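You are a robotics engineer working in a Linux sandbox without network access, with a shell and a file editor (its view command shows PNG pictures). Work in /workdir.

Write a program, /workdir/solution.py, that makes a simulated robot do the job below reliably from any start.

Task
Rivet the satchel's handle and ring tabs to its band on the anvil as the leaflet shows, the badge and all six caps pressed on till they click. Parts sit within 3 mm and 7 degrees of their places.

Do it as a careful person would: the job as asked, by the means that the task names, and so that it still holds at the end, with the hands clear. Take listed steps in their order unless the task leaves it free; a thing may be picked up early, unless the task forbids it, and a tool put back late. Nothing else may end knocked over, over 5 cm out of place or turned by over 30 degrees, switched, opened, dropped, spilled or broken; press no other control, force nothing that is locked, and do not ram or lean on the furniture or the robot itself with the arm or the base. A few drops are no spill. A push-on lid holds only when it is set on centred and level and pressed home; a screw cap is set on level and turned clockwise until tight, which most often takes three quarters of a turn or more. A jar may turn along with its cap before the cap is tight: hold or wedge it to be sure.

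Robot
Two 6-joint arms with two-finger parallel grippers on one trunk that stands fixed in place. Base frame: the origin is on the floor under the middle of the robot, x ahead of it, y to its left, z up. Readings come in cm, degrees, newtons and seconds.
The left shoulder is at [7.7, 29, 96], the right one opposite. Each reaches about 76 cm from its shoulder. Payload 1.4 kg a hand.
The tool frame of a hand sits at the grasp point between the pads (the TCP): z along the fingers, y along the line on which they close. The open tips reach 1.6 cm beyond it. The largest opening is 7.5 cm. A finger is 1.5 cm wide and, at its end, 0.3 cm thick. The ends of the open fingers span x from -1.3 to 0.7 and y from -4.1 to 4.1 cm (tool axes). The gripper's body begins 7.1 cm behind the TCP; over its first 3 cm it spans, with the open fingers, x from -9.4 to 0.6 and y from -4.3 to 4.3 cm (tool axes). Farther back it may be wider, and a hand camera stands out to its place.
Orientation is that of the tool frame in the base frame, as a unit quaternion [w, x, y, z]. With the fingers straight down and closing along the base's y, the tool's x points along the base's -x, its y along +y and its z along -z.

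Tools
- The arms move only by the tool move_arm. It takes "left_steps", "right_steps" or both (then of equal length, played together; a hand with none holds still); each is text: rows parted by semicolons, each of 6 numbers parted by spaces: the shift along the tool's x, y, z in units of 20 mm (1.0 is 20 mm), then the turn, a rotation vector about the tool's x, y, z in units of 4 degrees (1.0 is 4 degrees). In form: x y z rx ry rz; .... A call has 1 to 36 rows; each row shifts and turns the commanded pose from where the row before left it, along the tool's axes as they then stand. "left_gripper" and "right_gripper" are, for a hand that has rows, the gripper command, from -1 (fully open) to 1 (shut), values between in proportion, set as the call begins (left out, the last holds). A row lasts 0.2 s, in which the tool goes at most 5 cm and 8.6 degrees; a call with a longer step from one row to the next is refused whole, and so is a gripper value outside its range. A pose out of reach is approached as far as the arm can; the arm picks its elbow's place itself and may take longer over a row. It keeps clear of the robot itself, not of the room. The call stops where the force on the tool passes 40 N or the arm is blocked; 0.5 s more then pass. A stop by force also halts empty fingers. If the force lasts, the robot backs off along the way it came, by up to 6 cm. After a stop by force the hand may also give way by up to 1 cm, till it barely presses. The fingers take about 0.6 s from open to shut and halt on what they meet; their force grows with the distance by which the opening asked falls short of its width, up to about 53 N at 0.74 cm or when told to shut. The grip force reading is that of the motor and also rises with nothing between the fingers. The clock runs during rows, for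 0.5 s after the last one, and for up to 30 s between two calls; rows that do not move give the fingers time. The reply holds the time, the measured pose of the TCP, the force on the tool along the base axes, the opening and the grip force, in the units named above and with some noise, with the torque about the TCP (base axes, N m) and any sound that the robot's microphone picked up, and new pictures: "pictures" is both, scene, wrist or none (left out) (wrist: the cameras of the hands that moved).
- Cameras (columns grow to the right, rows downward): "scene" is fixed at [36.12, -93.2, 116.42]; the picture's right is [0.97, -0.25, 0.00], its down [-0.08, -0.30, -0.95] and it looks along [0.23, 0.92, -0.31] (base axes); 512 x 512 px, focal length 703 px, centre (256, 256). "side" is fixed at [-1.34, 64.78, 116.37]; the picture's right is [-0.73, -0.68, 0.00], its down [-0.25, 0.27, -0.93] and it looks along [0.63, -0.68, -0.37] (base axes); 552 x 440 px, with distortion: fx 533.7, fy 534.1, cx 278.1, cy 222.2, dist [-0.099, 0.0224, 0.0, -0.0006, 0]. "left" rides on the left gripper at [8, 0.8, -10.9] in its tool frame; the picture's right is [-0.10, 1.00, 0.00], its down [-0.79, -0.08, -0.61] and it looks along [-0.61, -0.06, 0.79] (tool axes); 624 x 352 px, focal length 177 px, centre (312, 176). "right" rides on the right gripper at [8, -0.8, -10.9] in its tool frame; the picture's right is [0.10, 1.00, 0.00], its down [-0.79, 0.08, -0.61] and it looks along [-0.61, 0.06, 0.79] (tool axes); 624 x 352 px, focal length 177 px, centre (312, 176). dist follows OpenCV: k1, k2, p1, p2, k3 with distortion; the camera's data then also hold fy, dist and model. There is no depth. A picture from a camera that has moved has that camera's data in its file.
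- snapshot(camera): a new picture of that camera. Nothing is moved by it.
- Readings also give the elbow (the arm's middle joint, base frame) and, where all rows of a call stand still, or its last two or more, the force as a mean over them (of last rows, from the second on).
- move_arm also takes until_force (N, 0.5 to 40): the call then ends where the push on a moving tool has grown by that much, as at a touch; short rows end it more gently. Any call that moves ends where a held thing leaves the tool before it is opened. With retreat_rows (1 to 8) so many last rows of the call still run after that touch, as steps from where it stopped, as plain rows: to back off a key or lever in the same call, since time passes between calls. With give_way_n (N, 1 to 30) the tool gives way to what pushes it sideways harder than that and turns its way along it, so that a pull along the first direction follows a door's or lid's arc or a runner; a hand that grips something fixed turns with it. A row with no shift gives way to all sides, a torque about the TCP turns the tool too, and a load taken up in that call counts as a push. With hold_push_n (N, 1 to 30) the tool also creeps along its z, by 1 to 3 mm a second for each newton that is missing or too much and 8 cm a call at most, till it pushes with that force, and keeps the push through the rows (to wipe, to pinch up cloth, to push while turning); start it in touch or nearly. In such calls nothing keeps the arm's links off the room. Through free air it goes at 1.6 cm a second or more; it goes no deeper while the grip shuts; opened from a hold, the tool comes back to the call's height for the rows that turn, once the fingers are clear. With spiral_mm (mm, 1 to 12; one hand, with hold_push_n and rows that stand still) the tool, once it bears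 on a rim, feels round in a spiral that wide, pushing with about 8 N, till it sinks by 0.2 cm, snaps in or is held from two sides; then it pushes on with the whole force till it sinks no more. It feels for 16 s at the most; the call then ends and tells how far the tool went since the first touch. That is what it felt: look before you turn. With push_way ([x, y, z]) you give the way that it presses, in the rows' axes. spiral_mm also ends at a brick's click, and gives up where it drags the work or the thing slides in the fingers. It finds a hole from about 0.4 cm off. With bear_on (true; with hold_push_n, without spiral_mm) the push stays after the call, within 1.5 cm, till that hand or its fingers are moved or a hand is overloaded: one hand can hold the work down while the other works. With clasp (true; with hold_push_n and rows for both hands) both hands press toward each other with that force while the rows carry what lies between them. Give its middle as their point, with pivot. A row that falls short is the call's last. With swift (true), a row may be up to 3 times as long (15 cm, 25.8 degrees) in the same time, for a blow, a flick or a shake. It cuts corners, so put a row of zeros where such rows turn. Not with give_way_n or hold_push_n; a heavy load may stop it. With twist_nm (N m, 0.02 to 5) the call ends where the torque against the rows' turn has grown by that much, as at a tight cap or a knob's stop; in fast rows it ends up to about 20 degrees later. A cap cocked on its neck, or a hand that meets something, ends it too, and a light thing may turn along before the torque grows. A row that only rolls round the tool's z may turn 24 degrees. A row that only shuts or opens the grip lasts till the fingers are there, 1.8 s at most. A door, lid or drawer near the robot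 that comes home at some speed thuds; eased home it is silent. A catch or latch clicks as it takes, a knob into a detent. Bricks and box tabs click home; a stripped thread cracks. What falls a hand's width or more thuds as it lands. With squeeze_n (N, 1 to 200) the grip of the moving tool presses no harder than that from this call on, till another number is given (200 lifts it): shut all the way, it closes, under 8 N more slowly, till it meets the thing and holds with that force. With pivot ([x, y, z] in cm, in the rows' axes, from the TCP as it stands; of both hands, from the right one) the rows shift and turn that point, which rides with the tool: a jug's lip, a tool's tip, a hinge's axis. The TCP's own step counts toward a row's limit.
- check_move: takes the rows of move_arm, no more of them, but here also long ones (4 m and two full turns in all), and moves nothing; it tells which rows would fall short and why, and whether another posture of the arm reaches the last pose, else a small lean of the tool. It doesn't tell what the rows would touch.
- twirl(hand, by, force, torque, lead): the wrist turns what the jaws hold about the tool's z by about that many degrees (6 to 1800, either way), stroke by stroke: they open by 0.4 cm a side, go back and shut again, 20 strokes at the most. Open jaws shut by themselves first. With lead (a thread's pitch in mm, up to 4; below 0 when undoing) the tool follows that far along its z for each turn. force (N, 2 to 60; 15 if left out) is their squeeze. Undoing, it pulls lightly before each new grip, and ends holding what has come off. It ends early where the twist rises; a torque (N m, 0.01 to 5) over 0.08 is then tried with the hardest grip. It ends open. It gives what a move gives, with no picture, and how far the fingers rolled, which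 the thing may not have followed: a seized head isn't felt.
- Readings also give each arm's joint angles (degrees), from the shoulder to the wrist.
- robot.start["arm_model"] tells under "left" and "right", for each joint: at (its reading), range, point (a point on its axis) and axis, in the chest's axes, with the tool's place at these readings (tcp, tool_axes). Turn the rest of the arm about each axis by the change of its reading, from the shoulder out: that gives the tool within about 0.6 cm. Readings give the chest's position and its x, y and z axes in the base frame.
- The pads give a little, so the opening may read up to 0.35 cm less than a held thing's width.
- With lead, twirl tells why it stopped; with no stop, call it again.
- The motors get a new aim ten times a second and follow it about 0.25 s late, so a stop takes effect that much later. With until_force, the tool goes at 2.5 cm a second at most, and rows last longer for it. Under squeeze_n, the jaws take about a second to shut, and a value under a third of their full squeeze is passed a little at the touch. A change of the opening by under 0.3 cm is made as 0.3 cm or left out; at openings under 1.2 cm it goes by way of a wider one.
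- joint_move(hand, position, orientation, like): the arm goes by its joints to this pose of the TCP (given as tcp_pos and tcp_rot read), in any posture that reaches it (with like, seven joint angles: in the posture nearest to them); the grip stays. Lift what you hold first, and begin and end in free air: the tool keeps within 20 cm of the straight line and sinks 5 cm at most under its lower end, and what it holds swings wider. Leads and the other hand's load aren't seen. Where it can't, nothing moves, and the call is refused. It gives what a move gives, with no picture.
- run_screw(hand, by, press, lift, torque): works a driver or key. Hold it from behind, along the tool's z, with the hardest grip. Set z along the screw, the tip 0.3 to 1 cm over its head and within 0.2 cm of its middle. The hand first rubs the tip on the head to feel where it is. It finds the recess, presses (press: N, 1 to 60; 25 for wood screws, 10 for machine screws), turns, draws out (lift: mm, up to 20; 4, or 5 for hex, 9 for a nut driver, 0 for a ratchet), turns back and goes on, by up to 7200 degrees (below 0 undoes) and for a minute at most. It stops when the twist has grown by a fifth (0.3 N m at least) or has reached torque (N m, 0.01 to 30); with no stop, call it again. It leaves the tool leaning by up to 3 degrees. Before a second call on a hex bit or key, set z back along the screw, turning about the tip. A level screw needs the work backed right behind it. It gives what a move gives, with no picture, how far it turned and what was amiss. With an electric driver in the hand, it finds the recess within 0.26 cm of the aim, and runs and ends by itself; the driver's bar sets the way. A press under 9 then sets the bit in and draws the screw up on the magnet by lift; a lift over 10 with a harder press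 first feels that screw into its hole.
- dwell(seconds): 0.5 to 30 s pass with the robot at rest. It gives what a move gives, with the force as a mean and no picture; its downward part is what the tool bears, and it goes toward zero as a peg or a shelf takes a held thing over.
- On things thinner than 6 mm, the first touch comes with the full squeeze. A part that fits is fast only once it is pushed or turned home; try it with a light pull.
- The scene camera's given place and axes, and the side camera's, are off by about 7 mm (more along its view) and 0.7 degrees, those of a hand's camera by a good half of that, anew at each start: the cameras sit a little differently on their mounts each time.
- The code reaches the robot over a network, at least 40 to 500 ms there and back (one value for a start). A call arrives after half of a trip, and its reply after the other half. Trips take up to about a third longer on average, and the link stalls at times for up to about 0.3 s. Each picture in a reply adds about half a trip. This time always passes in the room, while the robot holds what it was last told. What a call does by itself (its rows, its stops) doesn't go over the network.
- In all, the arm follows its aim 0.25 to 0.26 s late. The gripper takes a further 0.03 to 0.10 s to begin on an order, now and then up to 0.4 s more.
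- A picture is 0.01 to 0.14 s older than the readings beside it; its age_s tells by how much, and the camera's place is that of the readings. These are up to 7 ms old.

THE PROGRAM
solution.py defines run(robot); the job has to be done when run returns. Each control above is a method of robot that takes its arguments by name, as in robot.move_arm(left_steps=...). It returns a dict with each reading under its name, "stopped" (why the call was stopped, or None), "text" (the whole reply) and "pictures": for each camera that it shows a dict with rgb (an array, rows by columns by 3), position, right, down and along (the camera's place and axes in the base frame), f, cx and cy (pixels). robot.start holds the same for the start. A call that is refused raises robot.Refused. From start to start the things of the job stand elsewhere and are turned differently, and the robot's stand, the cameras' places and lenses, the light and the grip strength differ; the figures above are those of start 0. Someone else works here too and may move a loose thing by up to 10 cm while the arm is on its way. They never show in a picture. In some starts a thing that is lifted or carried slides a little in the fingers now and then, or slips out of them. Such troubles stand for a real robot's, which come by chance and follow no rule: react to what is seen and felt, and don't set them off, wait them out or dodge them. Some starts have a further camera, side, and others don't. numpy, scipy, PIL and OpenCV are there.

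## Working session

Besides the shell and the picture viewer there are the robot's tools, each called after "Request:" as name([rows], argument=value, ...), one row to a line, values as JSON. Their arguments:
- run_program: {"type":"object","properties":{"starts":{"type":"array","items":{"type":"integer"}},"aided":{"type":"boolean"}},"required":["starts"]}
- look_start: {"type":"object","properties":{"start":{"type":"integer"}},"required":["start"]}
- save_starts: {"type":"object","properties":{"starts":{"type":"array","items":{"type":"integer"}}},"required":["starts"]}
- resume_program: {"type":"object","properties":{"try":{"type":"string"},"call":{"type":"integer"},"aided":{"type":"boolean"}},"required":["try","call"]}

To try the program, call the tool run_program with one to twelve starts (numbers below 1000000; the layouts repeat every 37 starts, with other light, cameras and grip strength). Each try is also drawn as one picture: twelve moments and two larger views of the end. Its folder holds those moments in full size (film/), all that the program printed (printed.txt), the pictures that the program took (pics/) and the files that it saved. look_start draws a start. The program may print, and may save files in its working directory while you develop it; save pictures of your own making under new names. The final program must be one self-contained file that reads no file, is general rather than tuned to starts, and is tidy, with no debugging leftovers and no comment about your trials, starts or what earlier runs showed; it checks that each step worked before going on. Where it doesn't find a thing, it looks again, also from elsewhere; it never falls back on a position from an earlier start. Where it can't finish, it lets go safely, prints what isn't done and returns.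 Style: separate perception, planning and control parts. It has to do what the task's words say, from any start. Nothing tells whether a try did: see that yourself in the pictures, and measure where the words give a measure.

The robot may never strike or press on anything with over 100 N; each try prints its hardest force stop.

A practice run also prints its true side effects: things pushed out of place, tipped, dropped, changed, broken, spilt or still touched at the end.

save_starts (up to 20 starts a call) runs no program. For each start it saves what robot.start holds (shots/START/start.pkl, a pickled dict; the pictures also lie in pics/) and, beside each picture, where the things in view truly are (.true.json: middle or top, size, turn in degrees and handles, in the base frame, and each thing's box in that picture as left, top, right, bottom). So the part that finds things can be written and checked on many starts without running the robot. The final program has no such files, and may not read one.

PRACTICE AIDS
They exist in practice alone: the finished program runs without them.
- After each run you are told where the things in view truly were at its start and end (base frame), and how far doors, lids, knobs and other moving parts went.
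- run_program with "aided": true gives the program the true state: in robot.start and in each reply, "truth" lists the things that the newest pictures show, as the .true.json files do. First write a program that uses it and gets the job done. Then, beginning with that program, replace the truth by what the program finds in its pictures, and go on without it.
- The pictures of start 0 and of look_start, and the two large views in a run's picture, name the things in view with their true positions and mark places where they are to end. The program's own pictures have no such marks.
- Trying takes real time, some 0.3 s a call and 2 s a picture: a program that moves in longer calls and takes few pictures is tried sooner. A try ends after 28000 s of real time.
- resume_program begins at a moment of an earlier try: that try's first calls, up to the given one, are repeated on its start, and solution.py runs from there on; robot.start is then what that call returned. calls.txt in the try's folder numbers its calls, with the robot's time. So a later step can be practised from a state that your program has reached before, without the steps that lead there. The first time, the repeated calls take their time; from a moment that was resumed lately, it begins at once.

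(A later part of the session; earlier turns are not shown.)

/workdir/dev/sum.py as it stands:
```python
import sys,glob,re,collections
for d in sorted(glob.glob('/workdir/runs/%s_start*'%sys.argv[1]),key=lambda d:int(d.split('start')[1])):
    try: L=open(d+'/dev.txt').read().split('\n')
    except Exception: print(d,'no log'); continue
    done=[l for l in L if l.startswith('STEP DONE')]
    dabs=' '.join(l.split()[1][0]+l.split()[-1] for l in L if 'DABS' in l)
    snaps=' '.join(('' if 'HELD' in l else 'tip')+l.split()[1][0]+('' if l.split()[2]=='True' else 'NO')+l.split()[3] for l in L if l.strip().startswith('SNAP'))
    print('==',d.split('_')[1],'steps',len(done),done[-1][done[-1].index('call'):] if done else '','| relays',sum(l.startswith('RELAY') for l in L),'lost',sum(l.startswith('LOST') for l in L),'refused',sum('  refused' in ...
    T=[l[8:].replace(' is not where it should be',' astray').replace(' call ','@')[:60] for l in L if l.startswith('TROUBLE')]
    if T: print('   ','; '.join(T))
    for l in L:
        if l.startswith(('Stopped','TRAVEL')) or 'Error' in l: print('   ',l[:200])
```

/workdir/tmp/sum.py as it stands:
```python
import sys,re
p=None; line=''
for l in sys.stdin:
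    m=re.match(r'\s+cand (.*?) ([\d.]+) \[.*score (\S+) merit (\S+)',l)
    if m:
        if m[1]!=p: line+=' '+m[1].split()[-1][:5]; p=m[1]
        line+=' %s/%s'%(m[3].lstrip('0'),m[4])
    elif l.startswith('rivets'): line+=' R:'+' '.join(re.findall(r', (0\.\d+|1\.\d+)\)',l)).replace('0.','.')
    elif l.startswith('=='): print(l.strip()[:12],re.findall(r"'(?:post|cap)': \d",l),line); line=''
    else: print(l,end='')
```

```bash
cd /workdir; python3 dev/sum.py 052 | cut -c1-700; for s in 69 70 71 73; do echo == $s; grep -n "^ANVIL\|^STOCK" runs/052_start$s/dev.txt | head -4 | cut -c1-420; grep -n "RELAY\|^PLAN\|Stopped" runs/052_start$s/dev.txt | cut -c1-170 | head -40; done
```

```text
== start69 steps 5 call 1145 real 3163 | relays 0 lost 0 refused 0 | dabs p1 p1 p9 p3 p1 | snaps 
    the post does not go into its place@471; no post can be taken up@737; no post can be taken up@876; a post astray@1018; the post does not go into its place@1324
        if s.n==LIMIT: raise RuntimeError('call limit')
    RuntimeError: call limit
    TRAVEL ['left hand out of reach, approached as far as the arm can: row 3 (row 3: the arm is stretched; short by 1.1 cm and 1.0 degrees)']
== start70 steps 8 call 484 real 1281 | relays 3 lost 0 refused 3 | dabs p3 p14 p14 p7 p26 | snaps 
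    the post does not go into its place@313; there is no room for the fingers at the post@409; there is no room for the fingers at the post@424; no hand gets at a post@452; no hand gets at a post@460; no hand gets at a post@468; no hand gets at a post@476
    Stopped: no hand gets at a post.
== start71 steps 8 call 702 real 1755 | relays 2 lost 1 refused 0 | dabs p1 p1 p11 p1 p1 | snaps 
    the right arm was stopped on its way@274; a post astray@275; there is no room for the fingers at the cap@389; a post astray@506; a post astray@533; a post astray@560; a post astray@606; a post astray@633; a post astray@660; a post astray@687
    TRAVEL ['stopped in row 6 (right hand): the held thing left the tool; the commanded pose is now the measured one']
    Stopped: a post is not where it should be.
== start72 steps 17 call 820 real 2591 | relays 7 lost 1 refused 0 | dabs p2 p2 p2 p1 p1 p1 s7 b6 b3 r1 r1 h1 c1 c1 c1 c1 c1 c1 | snaps tipb33 c20 c29 c36 c20 c20 c20
    the right arm was stopped on its way@327; a post astray@328; there is no room for the fingers at the post@355; a post astray@372; a post astray@403
    TRAVEL ['stopped in row 30 (right hand): the held thing left the tool; the commanded pose is now the measured one']
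== start73 steps 12 call 622 real 2027 | relays 1 lost 1 refused 0 | dabs p1 p1 p2 p3 p2 p3 s6 b1 b2 r1 r2 h4 c1 c1 c8 c11 c1 c18 c1 c1 c1 c1 c1 | snaps tipb33 c20 c20 c20 c20 c33 cNO33 cNO29 cNO39 cNO39 cNO39 cNO39
    the cap does not go into its place@675; the cap does not snap on@740; a cap astray@746; the cap does not snap on@778; the cap does not snap on@852; the cap does not snap on@894; the cap does not snap on@936; the cap does not snap on@976
    Stopped: the cap at 9.6 cm from the anvil's middle does not stay in its place.
== start74 steps 14 call 951 real 2868 | relays 5 lost 0 refused 0 | dabs p1 p2 p1 p2 p1 p2 s10 b1 b6 r1 r1 h1 c3 c7 c7 c1 c1 c1 | snaps tipb20 c36 c20 c20 c25 c25 c20
    there is no room for the fingers at the post@384
== 69
21:ANVIL [51.8  9.1 74. ] 90.3 call 102 cpu 81 mem ['185312', '170876']
22:STOCK band(42.3,32.2,76.0) strip(42.3,38.9,76.0) handle(58.6,9.6,74.0) badge(45.5,7.0,75.4) ring tab(34.0,21.7,74.0) post(49.5,-21.6,75.2) post(59.4,-7.2,73.9) post(53.7,4.4,74.8) post(69.0,-1.1,73.9) cap(56.4,-20.8,75.2) cap(39.3,8.9,74.0) cap(39.3,-3.6,74.0) cap(35.4,4.3,74.0) post(49.2,-7.6,73.9)
52:ANVIL [51.8  9.1 74. ] 90.3 call 276 cpu 152 mem ['243548', '223876']
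53:STOCK band(42.3,32.2,76.0) strip(42.3,38.9,76.0) handle(58.6,9.6,74.0) badge(45.5,7.0,75.4) ring tab(34.0,21.7,74.0) cap(56.4,-20.8,75.2) cap(39.3,8.9,74.0) cap(39.3,-3.6,74.0) cap(35.4,4.3,74.0) post(49.2,-7.6,73.9) ring tab(67.3,9.1,74.0) post(49.6,-21.5,75.2) post(59.4,-7.3,74.0) post(69.0,-1.0,74.0) post(63.1,-14.6,73.9) cap(54.3,-2.3,74.8 t89) cap(53.4,4.8,75.4 t90) post(65.7,8.9,74.0)
54:PLAN post at 12.1 cm from  post [49.2 -7.6 73.9]->[51.7 21.2 76.4] left cost 1.0 tilt 30->30 az -45->45 at [ 0.2 -0.2  1.1]
68:PLAN post at 9.6 cm from t post [59.4 -7.3 74. ]->[51.8 18.7 76.4] left cost 3.0 tilt 45->45 az -30->60 at [ 0.3 -0.2  1.2]
82:PLAN post at 7.5 cm from t post [ 49.6 -21.5  75.2]->[51.8 16.6 76.4] right cost 3.1 tilt 45->45 az -60->45 at [ 0.2 -0.3  1.2]
119:PLAN post at -12.1 cm from post [ 63.1 -14.6  73.9]->[51.9 -3.  76.4] right cost 1.1 tilt 35->35 az 15->-15 at [0.3 0.1 1.2]
137:PLAN post at -9.6 cm from  post [69. -1. 74.]->[51.8 -0.5 76.4] right cost 11.0 tilt 50->50 az 30->90 at [0.3 0.2 1.3]
151:PLAN post at -7.5 cm from  post [65.9  8.8 74. ]->[51.8  1.6 76.4] left cost 12.1 tilt 45->45 az -45->15 at [ 0.3 -0.3  1.2]
345:PLAN post at -7.5 cm from  post [36.  11.7 74. ]->[51.8  1.6 76.4] left cost 0.5 tilt 25->25 az -120->-30 at [-0.2 -0.3  1. ]
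400:PLAN post at -7.5 cm from  post [35.8 11.8 74. ]->[51.8  1.6 76.4] left cost 0.5 tilt 25->25 az 60->-30 at [0.2 0.3 1. ]
== 70
21:ANVIL [41.56 -0.91 74.  ] 90.1 call 114 cpu 73 mem ['183404', '166784']
22:STOCK band(37.6,23.5,76.0) strip(38.4,30.2,76.0) handle(61.7,4.6,74.0) badge(35.1,-12.7,75.4) ring tab(28.1,7.9,74.0) ring tab(35.8,9.5,74.0) post(43.3,11.6,74.8) post(27.4,-8.3,74.0) post(47.9,-22.7,74.0) post(21.3,7.2,74.0) cap(25.1,-21.9,74.0) cap(29.3,-12.5,74.0) cap(53.4,-8.7,73.9) cap(25.1,-4.6,74.1) cap(35.5,0.0,73.9) cap(27.6,1.4,74.0) post(56.4,-19.7,74.0) post(52.3,-25.2,74.0)
23:ANVIL [41.56 -0.91 74.  ] 90.1 call 114 cpu 73 mem ['183404', '166784']
24:STOCK band(37.6,23.5,76.0) strip(38.4,30.2,76.0) handle(61.7,4.6,74.0) badge(35.1,-12.7,75.4) ring tab(28.1,7.9,74.0) ring tab(35.8,9.5,74.0) post(43.3,11.6,74.8) post(27.4,-8.3,74.0) post(47.9,-22.7,74.0) post(21.3,7.2,74.0) cap(25.1,-21.9,74.0) cap(29.3,-12.5,74.0) cap(53.4,-8.7,73.9) cap(25.1,-4.6,74.1) cap(35.5,0.0,73.9) cap(27.6,1.4,74.0) post(56.4,-19.7,74.0) post(52.3,-25.2,74.0)
25:PLAN post at 12.1 cm from  post [27.4 -8.3 74. ]->[41.5 11.2 76.4] left cost 0.0 tilt 5->5 az -45->45 at [ 0.2 -0.2  0.8]
43:PLAN post at 9.6 cm from t post [ 47.9 -22.7  74. ]->[41.5  8.7 76.4] right cost 0.4 tilt 25->25 az -60->30 at [ 0.2 -0.3  1. ]
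86:PLAN post at 7.5 cm from t post [ 52.3 -25.2  74. ]->[41.5  6.6 76.4] right cost 0.3 tilt 20->20 az -45->45 at [ 0.2 -0.2  1. ]
133:PLAN post at -12.1 cm from post [ 56.4 -19.7  74. ]->[ 41.6 -13.   76.4] right cost 0.3 tilt 20->20 az 0->90 at [0.3 0.  1. ]
159:PLAN post at -9.6 cm from  post [21.3  7.2 74. ]->[ 41.6 -10.5  76.4] right cost 0.7 tilt 20->20 az -30->-45 at [0.  0.  0.9]
252:PLAN post at -9.6 cm from  post [21.   7.4 74. ]->[ 41.6 -10.5  76.4] right cost 0.7 tilt 20->20 az 0->105 at [0.  0.  0.9]
325:RELAY post [43.3 11.6 74.8]->[31.6  3.1 74. ] left cost 10.0 tilt 5->5 az -0->-15 at [0.3 0.  1.1] tilt 0 -> 0
334:RELAY post [43.1 11.6 74.8]->[31.6  3.1 74. ] left cost 27.0 tilt 5->5 az -0->-15 at [0.3 0.  1.1] tilt 0 -> 0
343:RELAY ring tab [35.8  9.5 74. ]->[31.6 -4.9 74. ] left cost 0.0 tilt 5->5 az -36->-150 at [1.6 0.1 1.7] tilt 0 -> 0
372:Stopped: no hand gets at a post.
== 71
24:ANVIL [36.79 -5.96 74.  ] 90.0 call 142 cpu 81 mem ['181368', '172432']
25:STOCK band(33.6,18.5,76.0) strip(35.4,25.0,76.0) handle(51.4,-17.6,74.0) badge(24.8,-13.9,75.4) ring tab(44.5,-9.6,74.0) ring tab(49.3,-3.1,74.0) cap(36.6,-29.3,75.2) cap(35.0,-16.3,74.8) cap(21.4,-7.9,74.0) cap(29.4,0.8,73.9) post(20.1,-30.0,74.0) cap(30.5,-9.1,74.0) post(42.5,-5.9,74.0) post(31.4,-13.8,74.0) post(18.7,-17.2,74.0) post(33.0,-38.7,74.0) post(23.7,-23.0,74.0)
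38:ANVIL [36.79 -5.96 74.  ] 90.0 call 229 cpu 117 mem ['238616', '220940']
39:STOCK band(33.6,18.5,76.0) strip(35.4,25.0,76.0) handle(51.4,-17.6,74.0) badge(24.8,-13.9,75.4) ring tab(44.5,-9.6,74.0) ring tab(49.3,-3.1,74.0) cap(36.6,-29.3,75.2) cap(35.0,-16.3,74.8) cap(21.4,-7.9,74.0) cap(29.4,0.8,73.9) post(20.1,-30.0,74.0) cap(30.5,-9.1,74.0) post(42.5,-5.9,74.0) post(31.4,-13.8,74.0) post(18.7,-17.2,74.0) post(33.0,-38.7,74.0) post(23.7,-23.0,74.0)
40:RELAY cap [ 35.  -16.3  74.8]->[26.8  8.  74. ] right cost 9.3 tilt 20->20 az 0->60 at [-0.4  0.   0.3] tilt 0 -> 0
51:PLAN post at 12.1 cm from  post [42.5 -5.9 74. ]->[36.8  6.1 76.4] right cost 0.1 tilt 15->15 az 105->45 at [-0.1  0.3  0.9]
82:RELAY cap [34.9 -7.4 75.4]->[28.8 12.  74.6] left cost 19.7 tilt 9->9 az -169->9 at [0.4 0.  0.5] tilt 90 -> 90
87:PLAN post at 12.1 cm from  post [43.  -5.9 74. ]->[36.8  6.1 76.4] right cost 0.1 tilt 15->15 az 105->45 at [-0.1  0.3  0.9]
101:PLAN post at 9.6 cm from t post [ 31.4 -13.8  74. ]->[36.8  3.6 76.4] right cost 0.0 tilt 5->5 az 75->-45 at [0.1 0.3 0.8]
115:PLAN post at 7.5 cm from t post [ 33.  -38.7  74. ]->[36.8  1.5 76.4] right cost 0.0 tilt 5->5 az -15->135 at [ 0.3 -0.1  0.8]
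156:PLAN post at -12.1 cm from post [ 23.7 -23.   74. ]->[ 36.8 -18.1  76.4] right cost 0.5 tilt 15->15 az 15->105 at [0.  0.  0.9]
170:PLAN post at -9.6 cm from  post [ 20.1 -30.   74. ]->[ 36.8 -15.6  76.4] right cost 1.7 tilt 20->20 az -0->90 at [0.  0.  0.9]
186:PLAN post at -9.6 cm from  post [ 20.1 -30.1  74. ]->[ 36.8 -15.6  76.4] right cost 2.3 tilt 20->20 az 30->120 at [0.  0.  0.9]
202:PLAN post at -9.6 cm from  post [ 20.1 -30.1  74. ]->[ 36.8 -15.6  76.4] right cost 2.4 tilt 20->20 az -30->75 at [0.  0.  0.9]
218:PLAN post at -9.6 cm from  post [ 18.7 -17.2  74. ]->[ 36.8 -15.6  76.4] right cost 3.9 tilt 20->20 az -0->90 at [0.  0.  0.9]
232:PLAN post at -7.5 cm from  post [ 20.1 -30.   74. ]->[ 36.8 -13.5  76.4] right cost 5.8 tilt 20->20 az 0->-30 at [0.  0.  0.9]
248:PLAN post at -7.5 cm from  post [ 20.  -30.2  74. ]->[ 36.8 -13.5  76.4] right cost 6.4 tilt 20->20 az 30->105 at [0.  0.  0.9]
264:PLAN post at -7.5 cm from  post [ 20.  -30.3  74. ]->[ 36.8 -13.5  76.4] right cost 6.5 tilt 20->20 az -30->-30 at [0.  0.  0.9]
280:PLAN post at -7.5 cm from  post [ 20.  -30.2  74. ]->[ 36.8 -13.5  76.4] right cost 7.4 tilt 34->34 az -45->105 at [0. 0. 1.]
296:PLAN post at -7.5 cm from  post [ 20.1 -30.2  74. ]->[ 36.8 -13.5  76.4] right cost 7.8 tilt 5->5 az 15->105 at [0.2 0.  0.8]
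304:Stopped: a post is not where it should be.
== 73
22:ANVIL [41.89  9.34 74.  ] 90.4 call 142 cpu 79 mem ['181792', '172504']
23:STOCK band(36.3,29.7,76.0) strip(34.7,36.2,76.0) handle(56.8,4.4,74.0) badge(35.3,-1.3,75.4) ring tab(28.3,19.5,74.0) ring tab(25.9,-6.3,74.0) cap(52.1,-7.3,74.0) cap(24.7,-19.8,74.1) cap(34.5,-6.4,74.0) post(42.2,-13.8,75.2) cap(49.1,6.6,74.0) cap(51.0,-0.3,74.0) cap(61.1,-12.3,74.0) post(34.9,13.8,74.0) post(40.3,-3.4,74.8) post(53.3,-16.1,74.0) post(25.4,3.7,74.0) post(48.5,-21.0,74.0)
24:ANVIL [41.89  9.34 74.  ] 90.4 call 142 cpu 79 mem ['181792', '172504']
25:STOCK band(36.3,29.7,76.0) strip(34.7,36.2,76.0) handle(56.8,4.4,74.0) badge(35.3,-1.3,75.4) ring tab(28.3,19.5,74.0) ring tab(25.9,-6.3,74.0) cap(52.1,-7.3,74.0) cap(24.7,-19.8,74.1) cap(34.5,-6.4,74.0) post(42.2,-13.8,75.2) cap(49.1,6.6,74.0) cap(51.0,-0.3,74.0) cap(61.1,-12.3,74.0) post(34.9,13.8,74.0) post(40.3,-3.4,74.8) post(53.3,-16.1,74.0) post(25.4,3.7,74.0) post(48.5,-21.0,74.0)
26:PLAN post at 12.1 cm from  post [34.9 13.8 74. ]->[41.8 21.4 76.4] left cost 0.0 tilt 5->5 az -0->90 at [0.3 0.  0.8]
40:PLAN post at 9.6 cm from t post [25.4  3.7 74. ]->[41.8 18.9 76.4] left cost 0.0 tilt 0->0 az -60->30 at [ 0.1 -0.2  0.8]
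54:PLAN post at 7.5 cm from t post [ 42.2 -13.8  75.2]->[41.8 16.8 76.4] left cost 0.8 tilt 30->30 az -45->45 at [ 0.2 -0.2  1.1]
74:PLAN post at -12.1 cm from post [ 48.5 -21.   74. ]->[42.  -2.8 76.4] right cost 0.0 tilt 5->5 az 15->105 at [0.3 0.1 0.8]
92:PLAN post at -9.6 cm from  post [ 53.3 -16.1  74. ]->[42.  -0.3 76.4] right cost 0.1 tilt 15->15 az 15->105 at [0.3 0.1 0.9]
108:PLAN post at -7.5 cm from  post [40.3 -3.4 74.8]->[41.9  1.8 76.4] left cost 17.7 tilt 45->45 az 0->45 at [0.4 0.  1.5]
130:PLAN strip at 0.0 cm from  strip [34.7 36.2 76. ]->[41.9  9.3 76.6] left cost 1.5 tilt 0->0 az 13->-90 at [ 0.3  0.  -0.4]
166:PLAN band at 0.0 cm from t band [36.3 29.7 76. ]->[41.9  9.3 76.8] left cost 0.0 tilt 5->5 az 13->-90 at [ 0.3  0.  -0.4]
181:PLAN badge at 0.0 cm from  badge [35.3 -1.3 75.4]->[41.9  9.3 77.2] left cost 0.0 tilt 5->5 az -71->-90 at [-0.2  0.   0.3]
210:PLAN ring tab at 12.1 cm f ring tab [28.3 19.5 74. ]->[41.8 21.4 77.1] left cost 0.2 tilt 5->5 az -62->0 at [ 1.6 -0.1  1.7]
225:PLAN ring tab at -12.1 cm  ring tab [25.9 -6.3 74. ]->[42.  -2.8 77.1] left cost 1.9 tilt 30->30 az -157->0 at [1.6 0.1 1.8]
244:PLAN handle at 0.0 cm from handle [56.8  4.4 74. ]->[41.9  9.3 77.1] left cost 1.1 tilt 29->29 az -85->-90 at [-0.4 -0.2  3.7]
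271:PLAN cap at 12.1 cm from t cap [34.5 -6.4 74. ]->[41.8 21.4 77.6] left cost 0.7 tilt 10->10 az -135->-75 at [-0.2 -0.2  0.3]
288:PLAN cap at -12.1 cm from  cap [52.1 -7.3 74. ]->[42.  -2.8 77.6] right cost 1.1 tilt 15->15 az 30->90 at [0.3 0.2 0.3]
305:PLAN cap at -9.6 cm from t cap [49.1  6.6 74. ]->[42.  -0.3 77.6] left cost 0.4 tilt 20->20 az -90->-105 at [-0.  -0.3  0.4]
336:PLAN cap at -7.5 cm from t cap [51.  -0.3 74. ]->[41.9  1.8 77.6] left cost 0.6 tilt 25->25 az -15->-105 at [ 0.3 -0.1  0.4]
375:PLAN cap at 7.5 cm from th cap [ 24.7 -19.8  74.1]->[41.8 16.8 77.6] left cost 1.8 tilt 20->20 az 45->90 at [0.  0.  0.3]
395:PLAN cap at 9.6 cm from th cap [ 61.1 -12.3  74. ]->[41.8 18.9 77.6] right cost 2.7 tilt 40->40 az 0->45 at [0.3 0.  0.6]
463:PLAN cap at 9.6 cm from th cap [ 60.9 -12.6  74. ]->[41.8 18.9 77.6] right cost 2.5 tilt 45->45 az 0->75 at [0.4 0.  0.6]
526:PLAN cap at 9.6 cm from th cap [ 63.5 -11.4  74.1]->[41.8 18.9 77.6] right cost 10.9 tilt 45->45 az -15->15 at [ 0.4 -0.1  0.6]
546:RELAY cap [26.   0.1 74.7]->[26.  -0.8 74.4] left cost 1.3 tilt 27->51 az 39->-120 at [0.2 0.  0.4] tilt 90 -> 12
557:PLAN cap at 9.6 cm from th cap [25.8 -0.5 74. ]->[41.8 18.9 77.6] left cost 0.7 tilt 10->10 az -60->-90 at [ 0.2 -0.3  0.3]
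580:PLAN cap at 9.6 cm from th cap [25.9 -0.4 74. ]->[41.8 18.9 77.6] left cost 0.9 tilt 5->5 az -60->90 at [ 0.2 -0.3  0.2]
603:PLAN cap at 9.6 cm from th cap [25.8 -0.4 74. ]->[41.8 18.9 77.6] left cost 0.7 tilt 5->5 az -60->-120 at [ 0.2 -0.3  0.2]
626:PLAN cap at 9.6 cm from th cap [25.7 -0.3 74. ]->[41.8 18.9 77.6] left cost 0.7 tilt 5->5 az -60->30 at [ 0.2 -0.3  0.2]
649:Stopped: the cap at 9.6 cm from the anvil's middle does not stay in its place.
```

```bash
cd /workdir && wc -l src/*.py && ls runs | tail -5 && ls runs/052* | head -40
```

```text
   177 src/10_geometry.py
   349 src/20_camera.py
   202 src/21_shapes.py
    76 src/22_parts.py
   401 src/23_find.py
    18 src/24_scene.py
    82 src/25_scene.py
   155 src/26_survey.py
   377 src/30_plan.py
   195 src/40_arm.py
   365 src/50_hands.py
   374 src/60_job.py
  2771 total
052_start70
052_start71
052_start72
052_start73
052_start74
runs/052_start69:
calls.txt
dev.txt
end.pkl
film
film.png
log.txt
pics
printed.txt
solution.py
survey.pkl
v

runs/052_start70:
calls.txt
dev.txt
end.pkl
film
film.png
log.txt
pics
printed.txt
solution.py
survey.pkl
v

runs/052_start71:
calls.txt
dev.txt
end.pkl
film
film.png
log.txt
pics
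printed.txt
solution.py
survey.pkl
v

runs/052_start72:
```

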